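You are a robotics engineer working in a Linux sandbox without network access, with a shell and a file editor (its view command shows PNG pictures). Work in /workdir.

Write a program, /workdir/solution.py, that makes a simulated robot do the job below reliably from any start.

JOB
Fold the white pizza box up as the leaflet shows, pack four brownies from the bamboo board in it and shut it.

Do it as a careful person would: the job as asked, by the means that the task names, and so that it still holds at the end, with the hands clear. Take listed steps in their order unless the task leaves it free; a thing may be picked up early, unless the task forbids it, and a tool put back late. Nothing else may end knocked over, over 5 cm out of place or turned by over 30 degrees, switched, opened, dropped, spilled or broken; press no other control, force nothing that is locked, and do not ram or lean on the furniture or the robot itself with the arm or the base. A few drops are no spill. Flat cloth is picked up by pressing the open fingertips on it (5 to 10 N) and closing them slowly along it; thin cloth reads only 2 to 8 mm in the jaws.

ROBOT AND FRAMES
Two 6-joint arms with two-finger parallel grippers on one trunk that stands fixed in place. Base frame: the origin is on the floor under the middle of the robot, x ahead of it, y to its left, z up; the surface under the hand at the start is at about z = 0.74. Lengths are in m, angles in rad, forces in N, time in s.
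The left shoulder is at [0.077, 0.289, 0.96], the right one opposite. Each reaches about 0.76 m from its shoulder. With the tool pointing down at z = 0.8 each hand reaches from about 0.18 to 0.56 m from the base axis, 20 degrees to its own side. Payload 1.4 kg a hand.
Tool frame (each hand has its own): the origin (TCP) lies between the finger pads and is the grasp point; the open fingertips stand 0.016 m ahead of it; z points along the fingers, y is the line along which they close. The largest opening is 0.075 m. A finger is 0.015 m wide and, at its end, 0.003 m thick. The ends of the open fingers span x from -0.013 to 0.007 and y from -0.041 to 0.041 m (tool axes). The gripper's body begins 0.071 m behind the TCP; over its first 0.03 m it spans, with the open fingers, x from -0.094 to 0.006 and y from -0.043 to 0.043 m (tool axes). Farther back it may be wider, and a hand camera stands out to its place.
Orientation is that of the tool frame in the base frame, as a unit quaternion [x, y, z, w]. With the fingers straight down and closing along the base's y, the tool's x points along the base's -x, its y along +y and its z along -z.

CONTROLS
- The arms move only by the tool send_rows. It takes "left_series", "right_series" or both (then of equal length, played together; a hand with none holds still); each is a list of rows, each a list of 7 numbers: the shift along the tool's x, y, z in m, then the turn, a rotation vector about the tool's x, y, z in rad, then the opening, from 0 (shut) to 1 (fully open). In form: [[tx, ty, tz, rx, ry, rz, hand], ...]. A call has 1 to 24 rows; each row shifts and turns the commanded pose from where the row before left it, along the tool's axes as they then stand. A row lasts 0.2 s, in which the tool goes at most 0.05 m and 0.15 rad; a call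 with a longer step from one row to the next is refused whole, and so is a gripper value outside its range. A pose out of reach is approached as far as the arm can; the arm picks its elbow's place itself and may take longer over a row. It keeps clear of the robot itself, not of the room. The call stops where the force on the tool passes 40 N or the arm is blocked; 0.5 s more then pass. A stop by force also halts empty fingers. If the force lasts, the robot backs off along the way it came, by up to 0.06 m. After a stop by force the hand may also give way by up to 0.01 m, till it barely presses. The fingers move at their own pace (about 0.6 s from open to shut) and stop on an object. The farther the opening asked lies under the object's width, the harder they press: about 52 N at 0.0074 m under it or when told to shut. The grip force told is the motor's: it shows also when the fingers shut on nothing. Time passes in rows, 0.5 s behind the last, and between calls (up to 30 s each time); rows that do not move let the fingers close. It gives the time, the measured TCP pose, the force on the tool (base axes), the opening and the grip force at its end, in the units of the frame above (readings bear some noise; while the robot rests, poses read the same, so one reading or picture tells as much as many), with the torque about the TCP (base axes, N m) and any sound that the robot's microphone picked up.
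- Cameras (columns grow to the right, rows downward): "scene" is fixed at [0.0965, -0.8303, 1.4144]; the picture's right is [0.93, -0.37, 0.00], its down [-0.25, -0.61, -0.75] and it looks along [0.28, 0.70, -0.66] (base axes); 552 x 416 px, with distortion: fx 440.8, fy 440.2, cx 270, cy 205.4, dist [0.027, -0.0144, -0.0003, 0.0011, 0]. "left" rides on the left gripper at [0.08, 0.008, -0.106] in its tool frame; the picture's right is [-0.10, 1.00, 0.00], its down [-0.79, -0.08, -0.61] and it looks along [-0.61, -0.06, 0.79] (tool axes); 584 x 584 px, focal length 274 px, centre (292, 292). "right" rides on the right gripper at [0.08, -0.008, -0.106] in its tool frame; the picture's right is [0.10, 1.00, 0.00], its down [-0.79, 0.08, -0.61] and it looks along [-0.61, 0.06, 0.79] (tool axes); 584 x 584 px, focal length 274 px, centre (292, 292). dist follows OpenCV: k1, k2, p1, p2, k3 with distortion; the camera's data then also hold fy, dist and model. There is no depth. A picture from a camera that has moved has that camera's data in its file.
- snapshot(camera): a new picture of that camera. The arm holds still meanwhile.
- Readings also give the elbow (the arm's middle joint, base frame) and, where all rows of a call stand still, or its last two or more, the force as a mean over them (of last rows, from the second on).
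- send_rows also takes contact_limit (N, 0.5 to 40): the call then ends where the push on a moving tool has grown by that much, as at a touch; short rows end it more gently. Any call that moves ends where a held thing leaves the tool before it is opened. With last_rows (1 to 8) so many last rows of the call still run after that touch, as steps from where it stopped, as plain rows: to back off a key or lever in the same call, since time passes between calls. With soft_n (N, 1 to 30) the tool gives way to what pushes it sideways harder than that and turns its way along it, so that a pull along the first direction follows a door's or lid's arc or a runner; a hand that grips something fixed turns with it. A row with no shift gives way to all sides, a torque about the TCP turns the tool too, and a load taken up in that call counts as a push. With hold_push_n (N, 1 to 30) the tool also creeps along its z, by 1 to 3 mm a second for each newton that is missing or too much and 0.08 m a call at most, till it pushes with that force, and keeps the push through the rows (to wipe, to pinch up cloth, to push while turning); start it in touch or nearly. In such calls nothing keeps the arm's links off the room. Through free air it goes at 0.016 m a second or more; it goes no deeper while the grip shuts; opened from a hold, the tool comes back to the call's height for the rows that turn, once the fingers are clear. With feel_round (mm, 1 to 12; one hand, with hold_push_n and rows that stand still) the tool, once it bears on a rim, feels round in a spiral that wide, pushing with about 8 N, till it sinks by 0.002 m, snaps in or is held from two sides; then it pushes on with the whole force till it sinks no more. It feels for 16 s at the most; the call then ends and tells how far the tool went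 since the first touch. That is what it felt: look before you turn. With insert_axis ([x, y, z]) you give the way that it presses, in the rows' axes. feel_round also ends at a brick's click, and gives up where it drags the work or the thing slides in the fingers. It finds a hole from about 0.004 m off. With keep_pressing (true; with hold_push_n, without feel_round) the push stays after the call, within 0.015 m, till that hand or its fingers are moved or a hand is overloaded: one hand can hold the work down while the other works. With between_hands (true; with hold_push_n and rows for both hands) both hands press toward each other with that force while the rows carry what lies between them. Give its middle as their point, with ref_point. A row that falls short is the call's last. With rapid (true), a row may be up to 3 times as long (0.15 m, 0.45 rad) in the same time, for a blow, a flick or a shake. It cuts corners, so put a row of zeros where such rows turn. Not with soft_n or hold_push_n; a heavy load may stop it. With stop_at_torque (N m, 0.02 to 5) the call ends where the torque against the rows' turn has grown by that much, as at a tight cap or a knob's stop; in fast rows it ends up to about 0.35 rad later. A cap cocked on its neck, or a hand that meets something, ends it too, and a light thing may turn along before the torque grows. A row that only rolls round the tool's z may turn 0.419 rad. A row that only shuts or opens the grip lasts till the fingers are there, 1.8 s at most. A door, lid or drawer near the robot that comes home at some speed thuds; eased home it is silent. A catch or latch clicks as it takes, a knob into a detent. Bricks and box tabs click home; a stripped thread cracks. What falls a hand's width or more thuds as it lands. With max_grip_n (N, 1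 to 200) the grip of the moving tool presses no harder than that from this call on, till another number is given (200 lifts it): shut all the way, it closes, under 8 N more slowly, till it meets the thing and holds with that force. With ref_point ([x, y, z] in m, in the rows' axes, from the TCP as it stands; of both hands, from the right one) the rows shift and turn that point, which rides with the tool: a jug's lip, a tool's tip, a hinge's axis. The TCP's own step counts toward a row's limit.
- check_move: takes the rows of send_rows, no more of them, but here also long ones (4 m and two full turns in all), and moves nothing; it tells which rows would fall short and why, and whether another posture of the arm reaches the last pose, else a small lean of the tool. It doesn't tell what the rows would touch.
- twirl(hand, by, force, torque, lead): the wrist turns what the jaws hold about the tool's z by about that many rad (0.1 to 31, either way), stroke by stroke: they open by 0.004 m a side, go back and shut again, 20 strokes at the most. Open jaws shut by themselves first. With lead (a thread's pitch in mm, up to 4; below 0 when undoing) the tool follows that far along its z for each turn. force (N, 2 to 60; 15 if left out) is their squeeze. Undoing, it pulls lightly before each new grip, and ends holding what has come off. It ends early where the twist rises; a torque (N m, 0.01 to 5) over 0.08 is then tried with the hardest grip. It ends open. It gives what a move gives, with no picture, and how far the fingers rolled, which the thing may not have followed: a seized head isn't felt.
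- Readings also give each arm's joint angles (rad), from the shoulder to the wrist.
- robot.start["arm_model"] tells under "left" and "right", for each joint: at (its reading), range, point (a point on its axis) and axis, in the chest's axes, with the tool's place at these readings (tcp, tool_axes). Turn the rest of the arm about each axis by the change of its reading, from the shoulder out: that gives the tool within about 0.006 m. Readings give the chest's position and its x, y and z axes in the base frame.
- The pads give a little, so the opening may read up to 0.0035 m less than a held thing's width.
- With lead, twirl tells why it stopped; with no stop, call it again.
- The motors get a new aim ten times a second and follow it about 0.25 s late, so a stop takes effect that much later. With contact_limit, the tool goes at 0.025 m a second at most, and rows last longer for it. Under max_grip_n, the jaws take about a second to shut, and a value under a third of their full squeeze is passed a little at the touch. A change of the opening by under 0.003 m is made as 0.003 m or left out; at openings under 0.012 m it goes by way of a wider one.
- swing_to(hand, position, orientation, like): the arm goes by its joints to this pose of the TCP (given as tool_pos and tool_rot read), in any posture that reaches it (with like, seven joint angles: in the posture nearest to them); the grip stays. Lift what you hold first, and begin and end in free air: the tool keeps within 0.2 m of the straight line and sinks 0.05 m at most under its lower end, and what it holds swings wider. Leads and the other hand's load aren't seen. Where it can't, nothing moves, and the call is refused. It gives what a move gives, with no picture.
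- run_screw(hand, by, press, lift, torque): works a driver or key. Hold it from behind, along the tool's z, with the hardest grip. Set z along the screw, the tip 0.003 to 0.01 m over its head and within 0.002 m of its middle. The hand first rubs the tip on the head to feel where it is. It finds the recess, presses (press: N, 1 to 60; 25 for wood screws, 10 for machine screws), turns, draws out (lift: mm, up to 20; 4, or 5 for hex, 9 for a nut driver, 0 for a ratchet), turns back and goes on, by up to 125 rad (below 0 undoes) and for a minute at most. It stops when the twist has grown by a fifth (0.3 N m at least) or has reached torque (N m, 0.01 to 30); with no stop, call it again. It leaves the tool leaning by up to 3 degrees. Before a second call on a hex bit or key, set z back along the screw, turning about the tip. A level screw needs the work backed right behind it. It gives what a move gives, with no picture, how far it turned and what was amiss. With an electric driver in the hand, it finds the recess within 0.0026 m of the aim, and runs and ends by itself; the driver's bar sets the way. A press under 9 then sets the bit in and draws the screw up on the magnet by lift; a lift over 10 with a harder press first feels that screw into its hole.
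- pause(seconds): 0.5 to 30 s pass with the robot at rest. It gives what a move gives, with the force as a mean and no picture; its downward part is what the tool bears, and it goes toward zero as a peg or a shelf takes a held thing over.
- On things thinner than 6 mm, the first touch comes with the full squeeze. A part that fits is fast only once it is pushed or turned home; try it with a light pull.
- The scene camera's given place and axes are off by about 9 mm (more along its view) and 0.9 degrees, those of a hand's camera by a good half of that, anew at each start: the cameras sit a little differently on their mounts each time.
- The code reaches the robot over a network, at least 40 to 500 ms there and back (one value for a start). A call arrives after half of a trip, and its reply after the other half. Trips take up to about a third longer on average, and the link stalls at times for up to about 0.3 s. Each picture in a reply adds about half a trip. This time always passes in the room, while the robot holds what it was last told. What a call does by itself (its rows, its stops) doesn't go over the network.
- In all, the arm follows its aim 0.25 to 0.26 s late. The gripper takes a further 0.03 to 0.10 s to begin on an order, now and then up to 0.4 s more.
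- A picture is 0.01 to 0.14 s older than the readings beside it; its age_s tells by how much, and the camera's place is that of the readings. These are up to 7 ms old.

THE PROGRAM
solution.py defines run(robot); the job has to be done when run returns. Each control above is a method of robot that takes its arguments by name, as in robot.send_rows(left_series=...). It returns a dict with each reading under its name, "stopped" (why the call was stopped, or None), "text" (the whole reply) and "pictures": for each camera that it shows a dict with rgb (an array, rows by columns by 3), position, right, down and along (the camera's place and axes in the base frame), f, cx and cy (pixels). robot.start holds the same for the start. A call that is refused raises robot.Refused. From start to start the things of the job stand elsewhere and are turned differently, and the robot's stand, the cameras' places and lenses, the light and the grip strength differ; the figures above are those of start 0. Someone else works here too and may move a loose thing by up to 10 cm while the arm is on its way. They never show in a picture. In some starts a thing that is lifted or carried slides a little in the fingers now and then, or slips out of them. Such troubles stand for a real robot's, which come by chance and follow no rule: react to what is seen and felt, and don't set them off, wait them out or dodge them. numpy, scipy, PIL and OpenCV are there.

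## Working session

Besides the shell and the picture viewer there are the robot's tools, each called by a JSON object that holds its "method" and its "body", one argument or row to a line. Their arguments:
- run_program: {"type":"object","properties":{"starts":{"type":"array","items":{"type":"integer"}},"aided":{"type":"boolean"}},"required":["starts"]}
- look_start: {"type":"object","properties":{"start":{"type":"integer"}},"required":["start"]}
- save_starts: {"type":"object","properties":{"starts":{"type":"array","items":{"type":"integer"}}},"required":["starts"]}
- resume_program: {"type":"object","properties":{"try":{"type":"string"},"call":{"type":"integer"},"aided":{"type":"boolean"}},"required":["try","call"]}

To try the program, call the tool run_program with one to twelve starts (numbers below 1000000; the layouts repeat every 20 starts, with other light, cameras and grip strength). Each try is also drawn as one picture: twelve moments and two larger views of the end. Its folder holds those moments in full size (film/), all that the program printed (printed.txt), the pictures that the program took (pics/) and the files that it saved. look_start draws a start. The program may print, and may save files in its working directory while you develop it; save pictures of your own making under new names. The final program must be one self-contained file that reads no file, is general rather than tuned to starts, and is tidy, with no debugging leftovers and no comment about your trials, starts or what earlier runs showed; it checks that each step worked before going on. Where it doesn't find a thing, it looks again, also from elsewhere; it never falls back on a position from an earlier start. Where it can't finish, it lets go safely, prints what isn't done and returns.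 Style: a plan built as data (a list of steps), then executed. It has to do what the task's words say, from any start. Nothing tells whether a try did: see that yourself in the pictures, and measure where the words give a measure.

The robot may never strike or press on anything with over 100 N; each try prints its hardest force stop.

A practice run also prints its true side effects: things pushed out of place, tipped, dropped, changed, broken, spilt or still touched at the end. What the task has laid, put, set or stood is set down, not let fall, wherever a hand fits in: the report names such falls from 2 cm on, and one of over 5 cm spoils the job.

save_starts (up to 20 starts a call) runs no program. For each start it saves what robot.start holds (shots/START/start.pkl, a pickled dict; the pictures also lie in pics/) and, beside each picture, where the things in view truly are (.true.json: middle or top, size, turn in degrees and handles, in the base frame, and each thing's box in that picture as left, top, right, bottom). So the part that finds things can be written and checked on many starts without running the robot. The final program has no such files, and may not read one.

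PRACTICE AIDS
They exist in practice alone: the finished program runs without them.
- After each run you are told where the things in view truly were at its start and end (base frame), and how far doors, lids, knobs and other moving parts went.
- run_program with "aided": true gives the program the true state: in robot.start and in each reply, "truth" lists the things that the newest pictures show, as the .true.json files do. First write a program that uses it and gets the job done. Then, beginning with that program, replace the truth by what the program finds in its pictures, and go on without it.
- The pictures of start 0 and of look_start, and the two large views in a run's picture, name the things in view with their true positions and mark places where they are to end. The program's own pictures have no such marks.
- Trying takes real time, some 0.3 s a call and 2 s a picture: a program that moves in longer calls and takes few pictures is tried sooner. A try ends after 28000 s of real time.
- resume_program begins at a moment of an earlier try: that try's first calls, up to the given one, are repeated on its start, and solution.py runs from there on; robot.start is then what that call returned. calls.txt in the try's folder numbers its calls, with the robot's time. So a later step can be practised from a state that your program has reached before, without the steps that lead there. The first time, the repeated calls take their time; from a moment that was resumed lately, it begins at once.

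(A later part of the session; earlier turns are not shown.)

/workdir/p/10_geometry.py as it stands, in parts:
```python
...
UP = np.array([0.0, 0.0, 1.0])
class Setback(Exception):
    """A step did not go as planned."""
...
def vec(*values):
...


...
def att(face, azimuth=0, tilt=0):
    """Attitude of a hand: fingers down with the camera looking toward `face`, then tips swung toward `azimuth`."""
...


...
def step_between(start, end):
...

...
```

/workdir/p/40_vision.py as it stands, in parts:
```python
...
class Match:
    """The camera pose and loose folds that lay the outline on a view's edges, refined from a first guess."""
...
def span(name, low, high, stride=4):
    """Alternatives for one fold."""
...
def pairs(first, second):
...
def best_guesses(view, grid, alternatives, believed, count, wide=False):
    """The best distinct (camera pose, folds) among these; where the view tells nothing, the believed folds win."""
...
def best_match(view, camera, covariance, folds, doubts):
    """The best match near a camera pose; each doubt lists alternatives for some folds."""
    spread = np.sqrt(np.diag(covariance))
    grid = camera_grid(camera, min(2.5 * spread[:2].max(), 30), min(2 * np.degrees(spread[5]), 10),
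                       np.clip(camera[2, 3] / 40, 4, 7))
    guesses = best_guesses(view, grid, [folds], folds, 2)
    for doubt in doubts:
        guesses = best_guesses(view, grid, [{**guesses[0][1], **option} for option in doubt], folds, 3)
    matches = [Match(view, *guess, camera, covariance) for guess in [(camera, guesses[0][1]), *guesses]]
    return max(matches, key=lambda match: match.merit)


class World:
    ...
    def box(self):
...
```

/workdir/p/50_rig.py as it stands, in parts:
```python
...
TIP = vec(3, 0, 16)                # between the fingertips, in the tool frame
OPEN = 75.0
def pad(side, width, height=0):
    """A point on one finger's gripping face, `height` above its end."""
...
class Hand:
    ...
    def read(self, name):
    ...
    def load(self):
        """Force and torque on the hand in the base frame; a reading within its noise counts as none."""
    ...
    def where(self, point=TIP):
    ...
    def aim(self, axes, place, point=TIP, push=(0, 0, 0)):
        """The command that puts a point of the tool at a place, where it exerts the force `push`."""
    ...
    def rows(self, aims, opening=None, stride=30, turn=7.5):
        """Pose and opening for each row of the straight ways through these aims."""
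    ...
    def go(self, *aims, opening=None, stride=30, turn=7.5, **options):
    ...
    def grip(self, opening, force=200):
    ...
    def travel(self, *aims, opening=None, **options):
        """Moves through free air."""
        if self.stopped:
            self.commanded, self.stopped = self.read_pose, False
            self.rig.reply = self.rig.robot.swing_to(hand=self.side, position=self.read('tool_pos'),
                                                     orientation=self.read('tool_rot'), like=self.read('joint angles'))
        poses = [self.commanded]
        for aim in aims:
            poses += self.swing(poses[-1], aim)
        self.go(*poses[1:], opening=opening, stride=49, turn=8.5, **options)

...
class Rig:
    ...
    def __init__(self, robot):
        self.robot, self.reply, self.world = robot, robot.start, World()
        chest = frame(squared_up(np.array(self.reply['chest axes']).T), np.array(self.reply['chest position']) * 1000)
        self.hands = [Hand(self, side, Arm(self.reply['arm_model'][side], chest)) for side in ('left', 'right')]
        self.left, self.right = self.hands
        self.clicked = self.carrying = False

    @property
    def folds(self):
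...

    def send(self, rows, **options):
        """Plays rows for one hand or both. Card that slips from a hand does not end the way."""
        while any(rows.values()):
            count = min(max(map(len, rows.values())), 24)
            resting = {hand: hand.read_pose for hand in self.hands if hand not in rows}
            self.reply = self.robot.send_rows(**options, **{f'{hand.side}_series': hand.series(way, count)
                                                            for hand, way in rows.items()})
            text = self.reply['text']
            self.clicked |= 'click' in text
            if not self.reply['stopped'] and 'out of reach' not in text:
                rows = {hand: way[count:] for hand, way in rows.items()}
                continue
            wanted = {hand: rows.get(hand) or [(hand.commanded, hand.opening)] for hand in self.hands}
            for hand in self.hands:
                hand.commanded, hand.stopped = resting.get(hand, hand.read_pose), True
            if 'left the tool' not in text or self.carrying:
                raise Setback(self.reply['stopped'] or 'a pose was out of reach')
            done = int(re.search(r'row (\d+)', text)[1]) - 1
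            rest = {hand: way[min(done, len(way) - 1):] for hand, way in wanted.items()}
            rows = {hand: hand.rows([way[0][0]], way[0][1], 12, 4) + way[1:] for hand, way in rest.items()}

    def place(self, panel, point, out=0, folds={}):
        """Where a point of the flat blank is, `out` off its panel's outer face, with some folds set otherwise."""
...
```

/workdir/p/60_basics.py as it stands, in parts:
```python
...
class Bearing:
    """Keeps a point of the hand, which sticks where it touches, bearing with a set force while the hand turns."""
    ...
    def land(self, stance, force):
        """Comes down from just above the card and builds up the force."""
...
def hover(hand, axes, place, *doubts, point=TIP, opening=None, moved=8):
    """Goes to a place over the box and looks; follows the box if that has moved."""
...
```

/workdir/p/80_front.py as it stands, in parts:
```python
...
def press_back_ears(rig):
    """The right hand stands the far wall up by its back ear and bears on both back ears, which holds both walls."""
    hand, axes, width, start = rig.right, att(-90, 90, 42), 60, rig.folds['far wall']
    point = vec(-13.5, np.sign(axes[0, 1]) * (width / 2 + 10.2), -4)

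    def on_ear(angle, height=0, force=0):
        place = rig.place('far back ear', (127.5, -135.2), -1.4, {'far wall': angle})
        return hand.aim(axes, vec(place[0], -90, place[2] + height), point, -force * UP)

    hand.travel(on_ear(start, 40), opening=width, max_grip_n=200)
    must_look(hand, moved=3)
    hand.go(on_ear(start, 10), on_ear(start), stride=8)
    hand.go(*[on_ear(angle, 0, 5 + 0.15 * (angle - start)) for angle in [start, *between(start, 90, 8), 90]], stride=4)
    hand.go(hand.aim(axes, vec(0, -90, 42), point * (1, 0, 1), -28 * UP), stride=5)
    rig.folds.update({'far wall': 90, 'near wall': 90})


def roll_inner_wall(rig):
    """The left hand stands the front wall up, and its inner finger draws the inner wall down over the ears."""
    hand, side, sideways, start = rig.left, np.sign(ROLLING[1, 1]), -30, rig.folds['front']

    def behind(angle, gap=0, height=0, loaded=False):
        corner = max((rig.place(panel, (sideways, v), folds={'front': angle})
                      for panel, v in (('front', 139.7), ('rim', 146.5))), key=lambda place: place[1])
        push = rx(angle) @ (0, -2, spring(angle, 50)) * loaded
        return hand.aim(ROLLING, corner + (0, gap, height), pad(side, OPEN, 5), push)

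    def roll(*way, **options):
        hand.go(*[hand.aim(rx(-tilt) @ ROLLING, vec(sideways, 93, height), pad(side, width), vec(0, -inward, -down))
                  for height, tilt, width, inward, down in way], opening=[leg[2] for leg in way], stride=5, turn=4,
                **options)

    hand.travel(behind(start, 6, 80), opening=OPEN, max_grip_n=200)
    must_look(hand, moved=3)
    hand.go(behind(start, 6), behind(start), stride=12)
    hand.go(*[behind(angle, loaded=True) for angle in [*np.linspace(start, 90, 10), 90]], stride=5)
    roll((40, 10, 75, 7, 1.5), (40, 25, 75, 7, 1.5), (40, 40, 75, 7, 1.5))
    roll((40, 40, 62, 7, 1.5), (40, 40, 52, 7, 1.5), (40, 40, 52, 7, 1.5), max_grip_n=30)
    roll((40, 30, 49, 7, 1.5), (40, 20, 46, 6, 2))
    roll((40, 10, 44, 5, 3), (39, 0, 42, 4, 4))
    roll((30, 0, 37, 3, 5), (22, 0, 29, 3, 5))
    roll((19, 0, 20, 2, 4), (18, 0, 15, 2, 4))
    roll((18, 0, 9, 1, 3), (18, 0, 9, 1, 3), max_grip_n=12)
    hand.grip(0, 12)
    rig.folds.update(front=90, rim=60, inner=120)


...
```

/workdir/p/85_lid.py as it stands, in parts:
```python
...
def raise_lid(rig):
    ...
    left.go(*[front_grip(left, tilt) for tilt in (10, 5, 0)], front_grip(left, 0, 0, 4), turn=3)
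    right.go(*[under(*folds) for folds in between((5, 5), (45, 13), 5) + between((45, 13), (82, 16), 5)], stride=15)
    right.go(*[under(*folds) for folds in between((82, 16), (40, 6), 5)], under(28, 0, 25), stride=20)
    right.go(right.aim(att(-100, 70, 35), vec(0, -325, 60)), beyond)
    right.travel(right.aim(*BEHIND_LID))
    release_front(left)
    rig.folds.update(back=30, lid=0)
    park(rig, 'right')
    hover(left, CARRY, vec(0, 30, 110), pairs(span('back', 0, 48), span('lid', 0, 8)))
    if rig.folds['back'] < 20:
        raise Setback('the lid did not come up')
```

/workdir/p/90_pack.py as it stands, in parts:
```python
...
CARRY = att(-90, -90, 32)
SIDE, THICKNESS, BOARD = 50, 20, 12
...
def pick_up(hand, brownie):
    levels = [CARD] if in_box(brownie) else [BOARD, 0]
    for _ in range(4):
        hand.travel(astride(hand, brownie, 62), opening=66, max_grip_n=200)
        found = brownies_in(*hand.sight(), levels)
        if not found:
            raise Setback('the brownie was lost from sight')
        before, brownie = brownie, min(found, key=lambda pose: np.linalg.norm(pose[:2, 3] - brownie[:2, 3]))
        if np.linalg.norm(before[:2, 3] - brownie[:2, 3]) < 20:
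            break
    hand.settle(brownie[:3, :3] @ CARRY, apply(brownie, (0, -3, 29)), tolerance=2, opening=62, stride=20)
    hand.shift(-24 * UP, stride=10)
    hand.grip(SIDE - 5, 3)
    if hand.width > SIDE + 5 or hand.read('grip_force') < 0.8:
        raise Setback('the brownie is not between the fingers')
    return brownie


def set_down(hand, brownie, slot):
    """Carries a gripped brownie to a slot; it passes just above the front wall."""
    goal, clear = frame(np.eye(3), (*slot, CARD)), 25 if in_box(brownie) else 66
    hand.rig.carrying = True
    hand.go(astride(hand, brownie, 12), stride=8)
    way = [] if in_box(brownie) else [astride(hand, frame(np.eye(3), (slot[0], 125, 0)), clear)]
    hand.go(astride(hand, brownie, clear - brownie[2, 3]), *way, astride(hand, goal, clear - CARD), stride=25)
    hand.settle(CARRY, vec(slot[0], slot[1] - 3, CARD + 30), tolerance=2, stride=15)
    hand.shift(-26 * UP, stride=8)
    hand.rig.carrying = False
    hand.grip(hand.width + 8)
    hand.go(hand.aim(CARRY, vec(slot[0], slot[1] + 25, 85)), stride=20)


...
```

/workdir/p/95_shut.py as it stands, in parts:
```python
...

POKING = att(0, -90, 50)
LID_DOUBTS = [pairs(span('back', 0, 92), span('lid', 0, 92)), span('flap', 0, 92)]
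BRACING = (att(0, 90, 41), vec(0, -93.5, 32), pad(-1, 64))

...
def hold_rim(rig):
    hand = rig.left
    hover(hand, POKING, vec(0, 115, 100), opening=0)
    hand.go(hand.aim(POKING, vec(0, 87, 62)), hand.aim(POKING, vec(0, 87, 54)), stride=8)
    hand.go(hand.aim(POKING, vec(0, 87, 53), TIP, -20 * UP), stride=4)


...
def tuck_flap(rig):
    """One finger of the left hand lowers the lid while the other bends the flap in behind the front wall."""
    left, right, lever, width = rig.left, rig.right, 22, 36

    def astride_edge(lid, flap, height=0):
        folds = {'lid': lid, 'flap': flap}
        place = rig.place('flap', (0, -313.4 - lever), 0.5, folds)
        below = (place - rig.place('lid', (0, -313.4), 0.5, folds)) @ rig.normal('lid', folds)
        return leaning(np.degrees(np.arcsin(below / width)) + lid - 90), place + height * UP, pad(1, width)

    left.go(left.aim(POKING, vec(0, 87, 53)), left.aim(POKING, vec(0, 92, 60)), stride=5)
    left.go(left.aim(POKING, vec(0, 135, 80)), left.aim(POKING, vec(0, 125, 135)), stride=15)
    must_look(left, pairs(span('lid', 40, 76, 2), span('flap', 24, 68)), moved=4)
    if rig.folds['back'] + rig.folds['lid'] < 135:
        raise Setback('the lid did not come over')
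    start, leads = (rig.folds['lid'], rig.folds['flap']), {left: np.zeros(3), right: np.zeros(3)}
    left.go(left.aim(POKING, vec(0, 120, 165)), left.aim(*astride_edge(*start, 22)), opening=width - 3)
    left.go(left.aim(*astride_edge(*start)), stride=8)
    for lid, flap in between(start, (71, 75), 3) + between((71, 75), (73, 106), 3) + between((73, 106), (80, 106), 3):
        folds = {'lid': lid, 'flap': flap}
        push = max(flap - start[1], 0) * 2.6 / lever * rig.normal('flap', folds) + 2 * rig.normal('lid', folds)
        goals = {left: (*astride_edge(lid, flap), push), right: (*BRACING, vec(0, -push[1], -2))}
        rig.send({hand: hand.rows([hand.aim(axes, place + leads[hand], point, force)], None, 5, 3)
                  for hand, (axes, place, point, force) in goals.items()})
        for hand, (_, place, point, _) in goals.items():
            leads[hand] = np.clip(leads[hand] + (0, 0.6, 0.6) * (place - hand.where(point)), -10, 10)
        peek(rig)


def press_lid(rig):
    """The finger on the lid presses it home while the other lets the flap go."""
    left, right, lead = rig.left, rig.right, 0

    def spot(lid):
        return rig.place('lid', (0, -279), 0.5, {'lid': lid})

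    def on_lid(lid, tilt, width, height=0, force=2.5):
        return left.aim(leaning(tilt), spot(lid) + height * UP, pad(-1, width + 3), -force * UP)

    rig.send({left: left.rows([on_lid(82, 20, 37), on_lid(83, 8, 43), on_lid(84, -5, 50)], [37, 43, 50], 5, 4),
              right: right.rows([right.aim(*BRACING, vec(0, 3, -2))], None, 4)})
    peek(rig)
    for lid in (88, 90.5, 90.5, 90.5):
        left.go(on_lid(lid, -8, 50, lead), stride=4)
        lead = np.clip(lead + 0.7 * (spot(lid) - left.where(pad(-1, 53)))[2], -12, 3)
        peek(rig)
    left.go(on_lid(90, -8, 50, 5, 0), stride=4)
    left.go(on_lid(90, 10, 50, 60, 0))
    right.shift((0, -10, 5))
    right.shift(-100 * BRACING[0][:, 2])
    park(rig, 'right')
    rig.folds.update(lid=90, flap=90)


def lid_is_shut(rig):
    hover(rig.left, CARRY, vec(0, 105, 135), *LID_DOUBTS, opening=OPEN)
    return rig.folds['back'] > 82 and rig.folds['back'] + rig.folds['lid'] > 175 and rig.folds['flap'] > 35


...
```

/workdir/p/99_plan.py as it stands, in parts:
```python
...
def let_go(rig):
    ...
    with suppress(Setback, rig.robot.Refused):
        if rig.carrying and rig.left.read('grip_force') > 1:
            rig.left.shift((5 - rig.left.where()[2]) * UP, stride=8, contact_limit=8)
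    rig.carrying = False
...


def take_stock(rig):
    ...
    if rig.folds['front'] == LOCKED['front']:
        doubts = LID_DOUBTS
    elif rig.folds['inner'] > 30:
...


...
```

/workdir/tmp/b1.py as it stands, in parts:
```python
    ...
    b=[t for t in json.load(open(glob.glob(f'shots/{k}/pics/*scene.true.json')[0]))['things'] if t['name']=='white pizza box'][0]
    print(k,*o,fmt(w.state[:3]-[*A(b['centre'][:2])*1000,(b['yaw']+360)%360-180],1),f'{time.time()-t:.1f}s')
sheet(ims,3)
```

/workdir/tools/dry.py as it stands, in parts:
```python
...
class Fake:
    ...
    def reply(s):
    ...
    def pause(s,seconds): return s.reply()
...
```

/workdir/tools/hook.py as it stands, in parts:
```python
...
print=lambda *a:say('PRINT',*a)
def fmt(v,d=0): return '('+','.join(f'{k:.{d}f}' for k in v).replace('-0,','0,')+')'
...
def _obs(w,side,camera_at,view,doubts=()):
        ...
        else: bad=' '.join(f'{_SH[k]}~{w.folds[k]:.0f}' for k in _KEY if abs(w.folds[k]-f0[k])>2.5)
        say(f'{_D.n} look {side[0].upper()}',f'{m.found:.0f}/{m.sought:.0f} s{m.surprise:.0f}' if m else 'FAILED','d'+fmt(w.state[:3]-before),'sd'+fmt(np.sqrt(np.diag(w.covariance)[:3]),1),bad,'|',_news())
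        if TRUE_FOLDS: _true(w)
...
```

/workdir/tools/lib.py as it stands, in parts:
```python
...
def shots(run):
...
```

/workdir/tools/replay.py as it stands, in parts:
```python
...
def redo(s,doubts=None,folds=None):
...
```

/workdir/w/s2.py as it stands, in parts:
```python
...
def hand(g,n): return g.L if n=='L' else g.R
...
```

```bash
cd /workdir; ./lg 069_start52 "== shut" | head -64
```

```text
== shut @813 t1425
815 look L 156/175 s0 d(0,-1,0) lid~8/-1 flap~14/54
817 look L 143/172 s1 d(1,1,0) flap~12/54
818 hold_rim L(0,87,56) e(0,0,2) F(0,0,1) w0 g43
819 hold_rim L(3,126,0) e(3,39,-53) r(14,-3,3) F(1,1,3) w0 g42
822 swing_lid R(-1,-272,67) e(-1,0,-1) F(-2,3,1) w0 g1
823 swing_lid R(0,-258,89) e(0,-1,-3) F(2,-3,-2) w0 g1
824 swing_lid R(-1,-66,156) e(-1,0,-1) F(1,-3,0) w0 g1 | bk=90 lid=9 box=(389,-134)2
825 swing_lid R(0,-66,120) e(0,0,0) F(0,0,1) w30 g0 | lid=8 box=(388,-125)2
826 swing_lid R(-1,-64,97) e(-1,1,-1) F(-1,0,1) w64 g0 | Fb=90 lid=6 box=(388,-118)2
827 swing_lid R(0,-57,84) e(0,-2,-3) r(-1,0,0) F(2,-2,0) w64 g0 | lid=7 box=(388,-111)2
828 swing_lid R(0,-56,68) e(0,-8,-8) r(-3,-1,1) F(1,-4,1) w64 g0 | bk=91 lid=10
829 tuck_flap L(-1,102,48) e(-1,10,-12) r(4,1,1) F(1,4,0) w0 g42 | Ff=91 Nf=91 Fb=102 Nb=102 lid=53 box=(388,-133)2
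830 tuck_flap L(-1,124,135) e(-1,-1,0) F(1,0,-1) w0 g42 | Fb=93 Nb=93 lid=45 Fw=86 box=(388,-126)2
831 look L 122/145 s15 d(-2,15,0) rim~80/77 Fw~89/86
832 tuck_flap L(-19,90,176) e(-19,35,-14) r(-1,0,0) F(-3,4,0) w33 g0 | F=88 N=88 Fb=91 Nb=91 bk=90 flap=56
833 tuck_flap L(-19,94,160) e(-19,39,-9) r(2,1,0) F(-2,6,1) w33 g0 | Fb=90 bk=86 lid=54 flap=77
834 tuck_flap L(-13,105,140) e(-13,35,-3) r(7,3,-1) F(-1,5,1) w33 g0 | bk=91 flap=104 box=(391,-118)0
834 tuck_flap R(6,-108,27) e(6,-14,-5) r(-3,-2,0) F(3,-9,5) w64 g0
 
836 tuck_flap L(-12,110,109) e(-12,40,-9) r(8,2,0) F(2,5,3) w32 g0 | Fb=89 Nb=89 bk=84 lid=69 flap=107 box=(391,-117)0
836 tuck_flap R(6,-99,29) e(6,-14,-5) r(-4,-2,1) F(3,-6,3) w64 g0
 
838 tuck_flap L(-13,107,82) e(-13,30,-13) r(6,3,0) F(1,6,3) w33 g0 | bk=85 lid=74 Fw=87 flap=113 box=(392,-124)1
838 tuck_flap R(3,-91,32) e(3,-8,-4) r(-2,-1,1) F(0,-5,2) w64 g1
 
840 tuck_flap L(-15,106,79) e(-15,32,-16) r(7,3,0) F(0,10,5) w32 g0 | lid=75 flap=116 box=(392,-125)1
840 tuck_flap R(4,-93,32) e(4,-8,-4) r(-2,-1,1) F(1,-7,2) w65 g2
 
842 tuck_flap L(-20,107,74) e(-20,36,-18) r(7,4,-1) F(-4,16,6) w32 g0 | flap=117 box=(392,-128)2
842 tuck_flap R(7,-96,32) e(7,-11,-4) r(-3,-2,1) F(3,-10,3) w65 g2
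 
844 tuck_flap L(-20,107,73) e(-20,40,-16) r(8,4,0) F(-3,18,5) w32 g0 | bk=86 lid=77 flap=116 box=(392,-128)2t1
844 tuck_flap R(3,-96,32) e(3,-12,-5) r(-3,-1,1) F(-1,-11,5) w65 g4
 
846 tuck_flap L(-19,105,65) e(-19,37,-17) r(8,4,0) F(-1,14,6) w32 g0 | lid=79 flap=115 box=(391,-129)3t1
846 tuck_flap R(5,-97,31) e(5,-13,-5) r(-4,-2,1) F(0,-12,5) w65 g4
 
848 tuck_flap L(-21,108,54) e(-21,39,-21) r(8,5,-1) F(-4,16,6) w32 g0 | lid=81 flap=114
848 tuck_flap R(5,-97,31) e(5,-13,-5) r(-3,-2,1) F(0,-13,6) w65 g4
 lid=82
850 tuck_flap L(-21,106,46) e(-21,37,-22) r(8,5,0) F(-2,15,5) w32 g0 | lid=84 Nw=89 box=(391,-130)3t1
850 tuck_flap R(6,-98,31) e(6,-15,-6) r(-4,-2,1) F(0,-14,5) w65 g4
 
852 press_lid L(-17,80,58) e(-17,33,-8) r(6,4,-1) F(-4,8,1) w50 g0 | bk=87 lid=85 flap=91 box=(393,-137)3
852 press_lid R(6,-103,28) e(6,-10,-4) r(-3,-1,0) F(1,-6,4) w65 g1
 
854 press_lid L(-17,81,52) e(-17,33,-4) r(6,4,-2) F(-3,8,2) w50 g0 | lid=87 flap=90
 
856 press_lid L(-15,79,53) e(-15,31,-1) r(6,4,-1) F(-1,6,6) w50 g0
 
858 press_lid L(-13,75,54) e(-13,28,2) r(5,3,-1) F(1,2,10) w50 g0
 
860 press_lid L(-14,77,53) e(-14,30,4) r(6,3,-2) F(-1,5,11) w49 g0
 
862 press_lid L(-13,74,54) e(-13,26,-3) r(5,3,-1) F(1,2,2) w50 g0
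863 press_lid L(-9,65,104) e(-9,18,-8) r(3,2,0) F(0,0,0) w50 g0 | bk=85 lid=71 flap=98 box=(396,-130)1
864 press_lid R(3,-104,35) e(3,-10,3) r(0,-1,0) F(-1,-1,0) w64 g1 | bk=84 flap=96 box=(397,-136)-1
865 press_lid R(-1,-164,114) e(-1,-71,82) r(2,0,0) F(-2,1,0) w64 g0 | flap=81 box=(400,-146)-1
868 look L 130/159 s18 d(12,-30,-1) rim~80/77 lid~56/51 flap~89/67 | lid=51 flap=67 box=(400,-158)1
870 look L 138/160 s0 d(0,0,0) rim~80/77 lid~44/51 Fw~89/86 flap~72/67 | Fw=86
PRINT Could not shut: the lid has not stayed shut.
873 grip:let_go L(-2,108,136) e(0,1,-2) r(-1,0,0) F(-2,0,-1) w75 g0
874 let_go L(0,137,217) e(1,30,78) r(-1,0,0) F(2,-2,0) w75 g0 | bk=49
```

```bash
cd /workdir; ./lg 069_start52 "== shut" | sed -n '65,92p'; echo; ./lg 069_start21 "== shut" | sed -n '2,14p'; echo; ./lg 069_start29 "== shut" | sed -n '2,14p'
```

```text
880 look L 147/181 s0 d(-1,3,0) Nb~93/89 rim~80/77 flap~85/67 | Fb=88
883 look L 145/174 s0 d(1,-3,0) rim~80/77 lid~56/51 flap~88/67
885 look L 117/128 s0 d(2,1,0) rim~80/77 Fw~82/86 flap~88/67
886 hold_rim L(0,87,56) e(0,0,2) F(2,-1,0) w0 g37
887 hold_rim L(4,124,1) e(4,37,-52) r(14,-3,3) F(2,-1,3) w0 g37
889 swing_lid R(0,-133,180) e(0,-1,0) F(3,-3,0) w0 g43
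890 swing_lid R(-1,-105,175) e(-1,-1,0) F(1,-1,-1) w0 g44
891 swing_lid R(12,-3,153) e(12,3,33) r(7,-3,0) F(-1,-20,21) w0 g44 | Nb=99 bk=64 lid=61 Fw=85 box=(407,-124)5
892 swing_lid R(7,-24,133) e(7,10,35) r(9,-3,1) F(1,-3,12) w30 g0 | Fb=111 Nb=110 bk=66 lid=60 Fw=84 Nw=87
893 swing_lid R(6,-44,107) e(6,5,22) r(5,-2,-1) F(2,-3,9) w63 g0 | Fb=99 Nb=99 bk=62 lid=61 Nw=86
894 swing_lid R(5,-45,102) e(5,7,18) r(5,0,-2) F(1,-2,6) w64 g2 | Fb=98 Nb=98 bk=61 lid=62 box=(407,-124)4
895 swing_lid R(5,-41,102) e(5,8,26) r(6,1,-3) F(2,-11,15) w64 g2 | Fb=104 Nb=104 bk=62 Fw=83
896 tuck_flap L(-3,126,25) e(-3,34,-35) r(11,1,3) F(1,9,-5) w0 g37 | Fb=119 Nb=117 bk=66 lid=60 Nw=85 box=(407,-126)4
897 tuck_flap L(0,126,134) e(0,1,-1) F(1,-1,-1) w0 g37 | Fb=123 Nb=121 bk=68 Nw=84
898 look L 90/144 s1 d(8,-3,4) Fb~90/123 Nb~89/121 rim~80/77 bk~98/68 lid~32/60 Fw~76/83 Nw~88/84
PRINT Could not shut: the lid did not come over.
901 grip:let_go L(1,129,138) e(-1,0,-1) F(-1,0,-1) w12 g0 | Fb=126 Nb=125 bk=71 lid=58 box=(406,-126)4
902 let_go L(3,168,211) e(2,38,72) F(0,-1,-1) w12 g0
907 grip:let_go R(-12,-62,70) e(0,0,0) F(0,0,-1) w75 g0 | Fb=90 Nb=91 bk=70
908 let_go R(-15,-96,147) e(-3,-34,76) r(1,0,0) F(0,0,-1) w75 g0 | bk=53 lid=54
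912 look L 133/180 s4 d(-3,35,0) rim~80/77 lid~13/54
915 look L 118/163 s0 d(1,-1,0) rim~80/77 lid~17/54 flap~84/67
917 look L 105/145 s0 d(0,2,0) rim~80/77 lid~16/54 flap~84/67
918 hold_rim L(-1,87,55) e(-1,0,1) F(-1,0,2) w0 g37
919 hold_rim L(3,126,1) e(3,39,-52) r(14,-3,3) F(1,-1,-1) w0 g36 | lid=53
921 swing_lid R(1,-209,150) e(1,0,-2) r(-1,0,0) F(3,-3,-1) w0 g38
922 swing_lid R(0,-184,164) e(0,0,-1) F(2,-2,0) w0 g38
923 swing_lid R(-1,-65,156) e(-1,0,-1) F(1,-1,0) w0 g39 | bk=58 lid=58

778 look L 156/170 s1 d(5,-5,0) rim~80/75 in~100/104 lid~15/-1 flap~10/55
780 look L 150/169 s0 d(-1,3,1) rim~80/75 in~100/104 flap~12/55
781 hold_rim L(-1,86,56) e(-1,-1,2) F(0,1,1) w0 g31
782 hold_rim L(-1,87,53) e(-1,0,0) F(-3,4,24) w0 g31 | Ff=91 Nf=91
784 swing_lid R(0,-272,69) e(0,0,1) F(-1,2,-1) w0 g38
785 swing_lid R(0,-257,93) e(0,-1,1) F(0,-2,-1) w0 g38
786 swing_lid R(1,-66,155) e(1,-2,-1) F(-2,0,1) w0 g39 | lid=14
787 swing_lid R(0,-67,120) e(0,-1,-1) F(2,-1,2) w30 g0 | bk=91 lid=22
788 swing_lid R(1,-64,102) e(1,1,4) r(2,0,0) F(-1,1,3) w64 g0 | lid=31 box=(385,-140)1
789 swing_lid R(1,-52,91) e(1,3,5) r(1,1,-1) F(-2,0,3) w64 g1 | bk=90 lid=44
790 swing_lid R(1,-46,78) e(1,3,3) r(1,0,0) F(0,0,3) w64 g0 | lid=58
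791 tuck_flap L(-1,91,60) e(-1,-1,0) F(2,0,-2) w0 g31 | Ff=90 Nf=90 lid=59 box=(384,-140)1
792 tuck_flap L(0,123,133) e(0,-2,-2) F(0,0,-1) w0 g31 | Nw=86

911 look L 144/165 s0 d(2,-1,0) rim~80/76 lid~11/-0 Nw~95/88 flap~12/52
913 look L 128/162 s0 d(0,1,1) rim~80/76 Nw~95/88 flap~11/52
914 hold_rim L(0,88,55) e(0,1,1) F(0,0,1) w0 g39
915 hold_rim L(3,125,2) e(3,38,-51) r(14,-3,3) F(-1,1,0) w0 g40
918 swing_lid R(-1,-282,36) e(-1,-2,0) F(-1,2,0) w0 g5
919 swing_lid R(-3,-270,60) e(-3,0,-2) F(1,-3,-2) w0 g4
921 swing_lid R(0,-66,156) e(0,0,-1) F(-1,-2,0) w0 g5 | lid=11 box=(378,-131)1
922 swing_lid R(-1,-66,121) e(-1,0,1) F(0,-1,0) w30 g0 | bk=90 lid=9 box=(378,-118)1
923 swing_lid R(-1,-66,98) e(-1,-1,0) F(-1,-1,1) w64 g0 | lid=6 box=(378,-111)0
924 swing_lid R(-1,-57,84) e(-1,-2,-3) r(-1,0,0) F(-2,-1,0) w64 g0 | lid=7 box=(378,-104)0
925 swing_lid R(2,-57,69) e(2,-8,-7) r(-3,-1,1) F(2,-5,2) w64 g0 | Fb=91 bk=91 lid=12
926 tuck_flap L(-2,95,57) e(-2,3,-3) r(1,0,0) F(2,0,0) w0 g39 | Fb=96 Nb=96 in=103 lid=51 box=(375,-123)2
927 tuck_flap L(2,125,134) e(2,0,-1) F(1,0,-1) w0 g39 | Fb=95 Nb=94 lid=50 Fw=87 box=(375,-122)2
```

```bash
cd /workdir; cat > tmp/e2.py <<'E'
exec(open('tools/replay.py').read())
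for run in ['069_start21','069_start29','069_start37','069_start45','069_start52','069_start58']:
    print('##',run,end=' '); last=None
    for s in shots(run):
        if 'state' not in s or not s['step'].startswith('curl'): continue
        t=f"{s['est']['rim']:.0f}+{s['est']['inner']:.0f}/{s['ang']['rim']:.0f}+{s['ang']['inner']:.0f}"
        if s['doubts']: print(s['n'],t,end='  ')
    print()
E
python3 tmp/e2.py; ./lg 069_start58 "== lock_front" | head -34
```

```text
## 069_start21 267 0+0/-0+0  278 3+8/2+8  290 4+13/3+16  302 7+21/4+26  314 10+28/4+35  330 18+35/16+38  332 18+35/16+38  344 22+50/15+58  356 27+58/14+72  
## 069_start29 258 -3+4/0+-0  270 4+7/4+8  282 8+13/4+17  294 11+19/6+25  306 12+25/5+32  322 19+37/21+34  335 19+35/20+34  347 24+49/22+51  359 29+59/23+66  
## 069_start37 238 -2+4/-0+-0  250 1+9/1+9  262 3+12/1+16  274 8+16/3+23  285 9+24/4+31  301 14+35/7+43  314 13+36/7+43  326 23+50/6+67  337 26+56/6+77  
## 069_start45 265 0+0/-0+-0  278 1+10/0+11  289 9+15/1+24  300 9+22/1+31  311 11+25/0+36  326 17+37/11+43  328 17+37/11+43  339 23+49/10+62  351 27+57/10+75  
## 069_start52 256 0+0/0+-0  268 3+9/1+10  280 5+15/1+20  291 7+24/3+28  303 10+27/3+35  319 17+35/14+38  332 16+35/14+38  344 23+49/14+59  356 27+57/14+71  
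## 069_start58 239 0+0/0+0  250 1+10/1+9  262 2+15/1+17  274 6+18/0+24  285 8+25/2+32  297 20+44/3+62  299 19+45/3+62  312 21+47/1+67  324 25+54/1+79  
== lock_front @351 t683
353 travel:hold_near L(-81,27,86) e(0,2,1) r(1,1,0) F(-3,5,0) w50 g0
354 look L 92/150 s1 d(-3,6,0) F~53/48 Nf~95/92 Nb~101/97 rim~19/0 in~50/62
355 hold_near L(-81,23,8) e(1,-2,2) F(0,0,1) w50 g0
356 hold_near L(-81,16,9) e(4,-9,4) r(-1,-1,0) F(3,-5,0) w18 g1 | N=69 Nf=91 Fb=90 fr=53 box=(410,-213)-1
357 grip:hold_near L(-82,21,7) e(3,-4,2) F(-1,3,0) w2 g47 | N=90 Ff=91 box=(403,-212)0
358 drag L(-83,21,24) e(1,-3,1) F(1,-2,0) w3 g23 | N=89 box=(391,-165)0
359 lock_fron L(-83,22,6) e(2,-3,3) F(-2,2,9) w3 g23 | box=(391,-164)0
361 look R 140/150 s1 d(1,-2,0) Nf~95/91 Nb~101/97 rim~18/0 in~48/62
362 press_bac R(72,-84,71) e(-1,6,8) r(3,0,0) F(-2,0,5) w60 g0 | Fb=95
363 press_bac R(43,-98,29) e(4,-8,-13) r(-4,1,-2) F(5,1,4) w59 g0 | F=54 N=90 Fb=90 Nb=101 box=(391,-165)0
364 press_bac R(1,-107,16) e(1,-17,-26) r(-9,0,1) F(0,0,14) w59 g0 | Nb=99 box=(389,-166)-1
365 release_n L(-76,23,7) e(1,-2,1) F(1,-2,-1) w24 g0
366 release_n L(-77,23,88) e(0,-2,0) F(0,-2,-1) w24 g0
368 look L 125/168 s2 d(1,-4,-1) F~89/54 Nf~95/91 Nb~103/99 rim~16/0 in~48/62
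369 roll_inne L(-30,125,46) e(0,-1,2) F(-1,2,0) w75 g0
370 roll_inne L(-33,87,51) e(-3,-6,1) r(-1,1,0) F(-1,6,1) w75 g0 | N=65 Ff=124 Nf=122 Nb=98 fr=100 rim=1
371 roll_inne L(-34,77,48) e(-4,-16,8) r(-3,1,-1) F(1,1,0) w75 g0 | N=60 Ff=135 Nf=141 fr=107 in=61 box=(388,-166)-1
372 roll_inne L(-35,79,49) e(-5,-14,9) r(-3,1,-1) F(1,2,0) w52 g1 | F=51 N=58 Ff=131 Nf=132 fr=105 rim=0
373 roll_inne L(-36,79,46) e(-6,-14,6) r(-3,2,-1) F(-2,6,3) w46 g1 | Ff=134 Nf=138 fr=108
374 roll_inne L(-34,73,46) e(-4,-20,7) r(-4,1,0) F(-3,3,8) w43 g0 | N=54 Ff=149 Nf=153 fr=114 rim=1 in=70
375 roll_inne L(-31,61,41) e(-1,-32,19) r(-7,0,0) F(-5,0,22) w28 g0 | F=36 N=37 Ff=153 fr=127 rim=2 in=71
376 roll_inne L(-30,56,40) e(0,-37,22) r(-8,0,0) F(-5,-2,23) w15 g0 | N=27 Ff=152 Nf=152 fr=131
377 roll_inne L(-30,53,38) e(0,-40,20) r(-8,0,0) F(-6,-2,20) w10 g17 | F=18 N=18 Nf=157 fr=135 in=75
378 grip:roll_inne L(-30,55,37) e(0,-38,19) r(-8,0,-1) F(-4,-1,19) w9 g8 | F=16 N=16 Nf=153 fr=136 rim=4 in=87
381 seat_tabs R(-3,-88,56) e(-3,-9,43) F(1,0,0) w60 g0 | N=15 Nf=152 rim=3
383 look R FAILED d(0,0,0) F~89/15 N~92/15 Ff~93/151 Nf~95/150 Nb~103/98 fr~90/136 rim~60/3 in~120/87 | F=15 Ff=151 Nf=150
386 seat_tabs R(68,74,41) e(2,-12,-12) r(-4,-1,1) F(0,1,2) w0 g1 | F=14 N=14 Ff=150
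387 seat_tabs R(71,68,32) e(5,-18,-21) r(-6,-2,0) F(-4,0,2) w0 g1 | N=13 Ff=148 Nf=148 fr=137 rim=2 in=86 box=(389,-166)-1
388 seat_tabs R(79,72,29) e(13,-14,-24) r(-6,-4,0) F(1,6,16) w0 g0 | F=5 N=4 Ff=142 Nf=142 fr=140 in=78
389 seat_tabs R(78,71,28) e(12,-15,-25) r(-6,-4,0) F(0,7,18) w0 g1 | F=0 N=0 Ff=136 Nf=92 fr=142 in=75
390 seat_tabs R(78,72,28) e(12,-14,-25) r(-6,-4,0) F(0,8,19) w0 g1
391 seat_tabs L(-29,46,34) e(1,-42,20) r(-9,0,-1) F(-3,-3,20) w9 g9 | in=74
392 seat_tabs L(-30,47,31) e(0,-41,20) r(-9,1,-1) F(-5,-2,26) w9 g9 | fr=143 rim=3 in=73
```

```bash
cd /workdir; cp -r p old/p_ctx9; python3 - <<'E'
import re
def sub(f,a,b,n=1):
    s=open('p/'+f).read(); assert s.count(a)>=1,(f,a); assert n!=1 or s.count(a)==1,(f,a,s.count(a)); open('p/'+f,'w').write(s.replace(a,b))
# vision
sub('40_vision.py','''    guesses = best_guesses(view, grid, [folds], folds, 2)
    for doubt in doubts:
        guesses = best_guesses(view, grid, [{**guesses[0][1], **option} for option in doubt], folds, 3)
    matches = [Match(view, *guess, camera, covariance) for guess in [(camera, guesses[0][1]), *guesses]]
    return max(matches, key=lambda match: match.merit)
''','''    guesses = unchanged = best_guesses(view, grid, [folds], folds, 2)
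    for doubt in doubts:
        guesses = best_guesses(view, grid, [{**guesses[0][1], **option} for option in doubt], folds, 3)
    guesses = [(camera, guesses[0][1]), *guesses, *([(camera, folds), unchanged[0]] if doubts else [])]
    return max((Match(view, *guess, camera, covariance) for guess in guesses), key=lambda match: match.merit)
''')
E
cat > tmp/e3.py <<'E'
exec(open('tools/replay.py').read())
D=[pairs(span('back',0,40),[{'lid':0}])+pairs(span('back',44,72),span('lid',0,60))+pairs(span('back',84,92),span('lid',60,92)),span('flap',8,64)]
for run,ns in (('069_start21',(778,830,840,843)),('069_start29',(911,965)),('069_start37',(746,776,779,841,851,883)),('069_start52',(815,868,880,912,944))):
    S=shots(run)
    for n in ns:
        s=[k for k in S if k['n']==n][0]
        shut=s['ang']['back']>40
        t=time.time(); w,v,m=redo(s,D,dict(back=90,lid=90,flap=90) if shut else dict(back=28,lid=0,flap=54))
        print(run[9:],n,f'{m.found:.0f}/{m.sought:.0f}' if m else None,[f"{w.folds[k]:.0f}/{s['ang'][k]:.0f}" for k in('back','lid','flap')],fmt(w.state[:3]-s['state'][:3]),f'{time.time()-t:.1f}s')
E
python3 tmp/e3.py
```

```text
21 778 141/154 ['28/28', '0/-1', '55/55'] (5,-5,-0) 5.3s
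21 830 112/148 ['89/89', '91/92', '61/88'] (-1,2,0) 5.0s
21 840 128/157 ['88/89', '93/92', '65/88'] (-2,-2,-0) 8.5s
21 843 108/136 ['89/89', '91/92', '62/88'] (4,2,0) 5.0s
29 911 143/158 ['28/29', '0/-0', '54/52'] (2,-1,0) 4.9s
29 965 108/151 ['89/88', '92/93', '62/87'] (0,2,0) 4.7s
37 746 143/155 ['28/28', '0/-0', '44/53'] (2,-2,-0) 5.1s
37 776 126/150 ['44/46', '56/25', '64/53'] (-4,18,0) 8.7s
37 779 124/142 ['46/46', '23/25', '52/53'] (-0,-0,-0) 5.0s
37 841 117/135 ['45/50', '29/54', '52/10'] (1,-18,2) 5.0s
37 851 124/145 ['46/50', '17/54', '40/10'] (-2,-1,-0) 8.5s
37 883 119/143 ['52/53', '48/56', '64/10'] (-7,33,0) 8.4s
52 815 148/160 ['27/27', '0/-1', '44/54'] (-0,-1,-0) 5.0s
52 868 121/149 ['45/84', '56/51', '61/67'] (12,-30,-1) 5.0s
52 880 144/176 ['58/49', '43/51', '58/67'] (-1,2,-0) 8.9s
52 912 152/186 ['57/53', '47/54', '56/67'] (-3,35,-0) 8.7s
52 944 128/154 ['59/53', '47/54', '59/67'] (-6,32,-0) 9.1s
```

```bash
cd /workdir; cat > tmp/ed.py <<'E'
def sub(f,a,b,n=1):
    import glob
    f=glob.glob('/workdir/p/'+f+'*')[0]
    s=open(f).read(); assert s.count(a)>=1,(f,a); assert n!=1 or s.count(a)==1,(f,a,s.count(a)); open(f,'w').write(s.replace(a,b))
E
python3 - <<'E'
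exec(open('/workdir/tmp/ed.py').read())
# rig
sub('50','''        self.clicked = self.carrying = False
''','''        self.clicked = False
        self.carrying = 0.0                 # the width at which the left hand holds a brownie
''')
sub('50','''    def send(self, rows, **options):
        """Plays rows for one hand or both. Card that slips from a hand does not end the way."""
''','''    def pause(self, seconds):
        self.reply = self.robot.pause(seconds=seconds)

    def check_load(self):
        if self.carrying and self.left.width < self.carrying - 8:
            raise Setback('the brownie has slipped from the fingers')

    def send(self, rows, **options):
        """Plays rows for one hand or both. Card that slips from a hand does not end the way, a brownie does."""
''')
sub('50','''                rows = {hand: way[count:] for hand, way in rows.items()}
                continue
''','''                rows = {hand: way[count:] for hand, way in rows.items()}
                self.check_load()
                continue
''')
sub('50','''            if 'left the tool' not in text or self.carrying:
                raise Setback(self.reply['stopped'] or 'a pose was out of reach')
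''','''            if 'left the tool' not in text:
                raise Setback(self.reply['stopped'] or 'a pose was out of reach')
            if self.carrying:
                self.pause(1)
                self.check_load()
''')
sub('50','''        if self.stopped:
            self.commanded, self.stopped = self.read_pose, False
''','''        lag = step_between(self.commanded, self.read_pose)
        if self.stopped or np.linalg.norm(lag[:3]) > 6 or np.linalg.norm(lag[3:]) > 0.035:
            self.commanded, self.stopped = self.read_pose, False
''')
# pack
sub('90','''    hand.grip(SIDE - 5, 3)
    if hand.width > SIDE + 5 or hand.read('grip_force') < 0.8:
''','''    hand.grip(0, 3)
    hand.rig.pause(1)
    if not SIDE - 12 < hand.width < SIDE + 5:
''')
sub('90','''    hand.rig.carrying = True
''','''    hand.rig.carrying = hand.width
''')
sub('90','''    hand.rig.carrying = False
''','''    hand.rig.carrying = 0.0
''')
sub('99','''        if rig.carrying and rig.left.read('grip_force') > 1:
''','''        if rig.carrying and rig.left.width > rig.carrying - 8:
''')
sub('99','''    rig.carrying = False
''','''    rig.carrying = 0.0
''')
E
grep -h "travel" runs/069_start*/log.txt | wc -l; python3 - <<'E'
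import pickle,glob,numpy as np
exec(open('/workdir/tools/lib.py').read())
L=[]
for d in sorted(glob.glob('runs/069_start*')):
    for step,c,side,cmd,rd,q,f,t in pickle.load(open(d+'/data.pkl','rb')):
        if c.startswith('travel'):
            s=step_between(cmd,rd); L.append((np.linalg.norm(s[:3]),np.linalg.norm(s[3:]),step,c,d[-2:]))
a=np.array([l[:2] for l in L]); print(len(a),np.percentile(a[:,0],[50,90,99,100]),np.percentile(a[:,1]*100,[50,90,99,100]))
for l in L:
    if l[0]>4.5 or l[1]>0.025: print(f'{l[0]:.1f} {l[1]:.3f}',*l[2:])
E
```

```text
1
925 [1.7  3.43 5.14 6.78] [0.58 0.93 1.26 2.92]
5.8 0.010 fold_ear near back ear travel:park 21
4.6 0.006 fold_ear near front ear travel:__enter__ 21
4.6 0.004 fold_ear near front ear travel:park 21
6.3 0.003 lock_front travel:seat_tabs 21
4.6 0.007 lock_front travel:seat_tabs 21
4.8 0.006 crease_wing near wing travel:raise_fla 21
6.8 0.018 survey travel:survey 29
4.5 0.006 raise_front travel:park 29
4.9 0.008 raise_front travel:park 29
6.2 0.006 raise_front travel:raise_fro 29
5.3 0.004 lock_front travel:seat_tabs 29
5.9 0.005 raise_lid travel:park 29
5.2 0.005 pack 2 travel:next_brow 29
5.2 0.007 pack 3 travel:packed_br 29
5.3 0.005 pack 4 travel:next_brow 29
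4.9 0.005 pack 4 travel:pick_up 29
6.0 0.019 shut travel:park 29
4.6 0.004 curl_inner_wall travel:raise_fla 45
4.9 0.003 crease_wing near wing travel:raise_fla 45
4.6 0.004 crease_flap travel:raise_fla 45
2.3 0.028 shut travel:lid_is_sh 52
2.7 0.029 shut travel:lid_is_sh 52
5.0 0.001 lock_front travel:hold_near 58
```

```bash
cd /workdir; python3 - <<'E'
exec(open('/workdir/tmp/ed.py').read())
sub('50','np.linalg.norm(lag[:3]) > 6 or','np.linalg.norm(lag[:3]) > 8 or')
sub('85','''pairs(span('back', 0, 48), span('lid', 0, 8)))''','''span('back', 0, 48))''')
sub('95','''LID_DOUBTS = [pairs(span('back', 0, 92), span('lid', 0, 92)), span('flap', 0, 92)]
''','''# How the lid can rest: raised, sprung back from a push, or with its flap inside the box.
LID_DOUBT = (pairs(span('back', 0, 40), span('lid', 0, 0)) + pairs(span('back', 44, 68), span('lid', 4, 60, 8))
             + pairs(span('back', 84, 92), span('lid', 60, 92)))
''')
sub('95','''    hand.go(hand.aim(POKING, vec(0, 87, 62)), hand.aim(POKING, vec(0, 87, 54)), stride=8)
    hand.go(hand.aim(POKING, vec(0, 87, 53), TIP, -20 * UP), stride=4)
''','''    hand.go(hand.aim(POKING, ON_RIM + 10 * UP), stride=12)
    Bearing(hand).land((POKING, ON_RIM, TIP), 18)
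    if hand.where()[2] < 42:
        raise Setback('the fingers slipped off the rim')
''')
sub('95','''POKING = att(0, -90, 50)
''','''POKING, ON_RIM = att(0, -90, 50), vec(0, 81, 53.5)
''')
sub('95','''    left.go(left.aim(POKING, vec(0, 87, 53)), left.aim(POKING, vec(0, 92, 60)), stride=5)
''','''    left.go(left.aim(POKING, ON_RIM), left.aim(POKING, ON_RIM + (0, 6, 8)), stride=5)
''')
sub('95','''span('flap', 24, 68)), moved=4)
    if rig.folds['back'] + rig.folds['lid'] < 135:''','''span('flap', 24, 68)), moved=10)
    if rig.folds['back'] + rig.folds['lid'] < 141:''')
sub('95','''    hover(rig.left, CARRY, vec(0, 105, 135), *LID_DOUBTS, opening=OPEN)
    return rig.folds['back'] > 82 and rig.folds['back'] + rig.folds['lid'] > 175 and rig.folds['flap'] > 35
''','''    return rig.folds['back'] > 82 and rig.folds['back'] + rig.folds['lid'] > 175
''')
sub('95','''        press_lid(rig)
        if not lid_is_shut(rig):
            raise Setback('the lid has not stayed shut')
''','''        press_lid(rig)
    hover(rig.left, CARRY, vec(0, 105, 135), LID_DOUBT, opening=OPEN)
    if not lid_is_shut(rig):
        raise Setback('the lid has not stayed shut')
''')
sub('99','doubts = LID_DOUBTS','doubts = [LID_DOUBT]')
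sub('80','''        return hand.aim(axes, vec(place[0], -90, place[2] + height), point, -force * UP)
''','''        outboard = 6 * (90 - angle) / max(90 - start, 20)
        return hand.aim(axes, vec(place[0] + outboard, -90, place[2] + height + outboard / 2), point, -force * UP)
''')
sub('80','''-28 * UP), stride=5)
    rig.folds.update''','''-28 * UP), stride=5)
    if hand.where(point)[2] < 36:
        raise Setback('the fingers slipped off the back ears')
    rig.folds.update''')
sub('80','''(40, 40, 75, 7, 1.5))
''','''(40, 40, 75, 7, 1.5))
    if hand.where(pad(side, OPEN))[1] < 83:
        raise Setback('the front wall did not come to rest against the side walls')
''')
E
for r in 21 29 37 45 52; do ./lg 069_start$r "== lock_front" | grep -E "press_bac|roll_inne" | head -6 | cut -c1-110; echo; done
```

```text
394 press_bac R(76,-84,72) e(-1,6,9) r(3,0,0) F(-2,0,6) w60 g0 | F=50 Fb=96
395 press_bac R(41,-89,45) e(2,1,3) r(1,2,-3) F(4,0,14) w60 g0 | F=92 N=90 Fb=91 Nb=96
396 press_bac R(0,-85,47) e(0,5,5) r(2,1,-2) F(2,1,30) w59 g0 | N=91 Nb=94
401 roll_inne L(-31,127,44) e(-1,0,1) F(0,2,0) w75 g0
402 roll_inne L(-33,94,55) e(-3,1,5) F(-1,7,5) w75 g1 | fr=90 rim=12
403 roll_inne L(-31,92,42) e(-1,-1,2) F(1,6,3) w75 g0 | fr=91

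408 press_bac R(75,-84,72) e(-2,6,9) r(3,0,0) F(-2,1,5) w60 g0 | Fb=96
409 press_bac R(40,-90,45) e(1,0,3) r(1,2,-2) F(5,-1,14) w59 g0 | F=91 N=90 Fb=90 Nb=94
410 press_bac R(-2,-85,47) e(-2,5,5) r(1,3,-2) F(4,0,29) w57 g0 | F=92 N=92 box=(384,-156)0
415 roll_inne L(-31,125,46) e(-1,-1,2) F(-2,2,0) w74 g0 | Nb=95 rim=18 box=(383,-157)0
416 roll_inne L(-35,98,51) e(-5,5,1) r(1,1,0) F(-1,9,1) w75 g2 | fr=90 rim=19
417 roll_inne L(-30,93,40) e(0,0,0) r(1,-1,0) F(1,8,4) w75 g1 | box=(383,-157)1

375 press_bac R(72,-87,70) e(-1,3,7) r(1,0,0) F(-1,1,4) w60 g0 | F=54 Fb=94
376 press_bac R(41,-88,46) e(1,2,3) r(1,2,-2) F(3,0,13) w60 g0 | F=92 N=90 Fb=90 Nb=95
377 press_bac R(0,-86,48) e(0,4,6) r(2,1,-1) F(2,1,29) w59 g0 | N=92 Nb=93
382 roll_inne L(-32,130,43) e(-2,1,1) F(-1,2,1) w75 g0
383 roll_inne L(-35,94,54) e(-5,1,5) F(-1,7,7) w75 g0 | fr=90 rim=5
384 roll_inne L(-35,91,40) e(-5,-2,0) r(0,0,-1) F(1,4,-1) w75 g0 | box=(377,-162)-1

388 press_bac R(77,-84,71) e(-1,6,8) r(3,0,0) F(-1,0,5) w60 g0 | F=50 Fb=96
389 press_bac R(41,-88,46) e(1,2,3) r(2,2,-2) F(4,0,16) w59 g0 | F=92 N=90 Fb=89 Nb=96
390 press_bac R(-1,-84,47) e(-1,6,5) r(3,2,-2) F(1,1,31) w59 g0 | N=91 Nb=95
395 roll_inne L(-30,130,42) e(0,1,0) F(-1,2,1) w75 g0
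396 roll_inne L(-31,94,51) e(-1,2,1) F(0,7,2) w75 g1 | fr=90 rim=8
397 roll_inne L(-30,93,40) e(0,0,0) F(2,5,-1) w75 g0 | Fb=90 Nb=95

393 press_bac R(78,-88,71) e(0,2,8) r(2,0,0) F(-1,0,4) w60 g0 | F=49 Fb=93
394 press_bac R(41,-90,45) e(2,0,3) r(1,2,-2) F(3,0,14) w60 g0 | F=92 N=89 Fb=88 Nb=95 box=(389,-160)0
395 press_bac R(2,-89,48) e(2,1,6) r(2,1,-1) F(2,1,28) w59 g0 | N=90 Nb=94 box=(388,-160)0
400 roll_inne L(-31,127,43) e(-1,-1,1) F(-2,2,0) w75 g0
401 roll_inne L(-33,92,50) e(-3,-1,1) F(1,5,4) w75 g0 | fr=90 rim=11
402 roll_inne L(-32,90,40) e(-2,-3,0) F(2,4,0) w75 g0 | Nb=93 box=(388,-160)1
```

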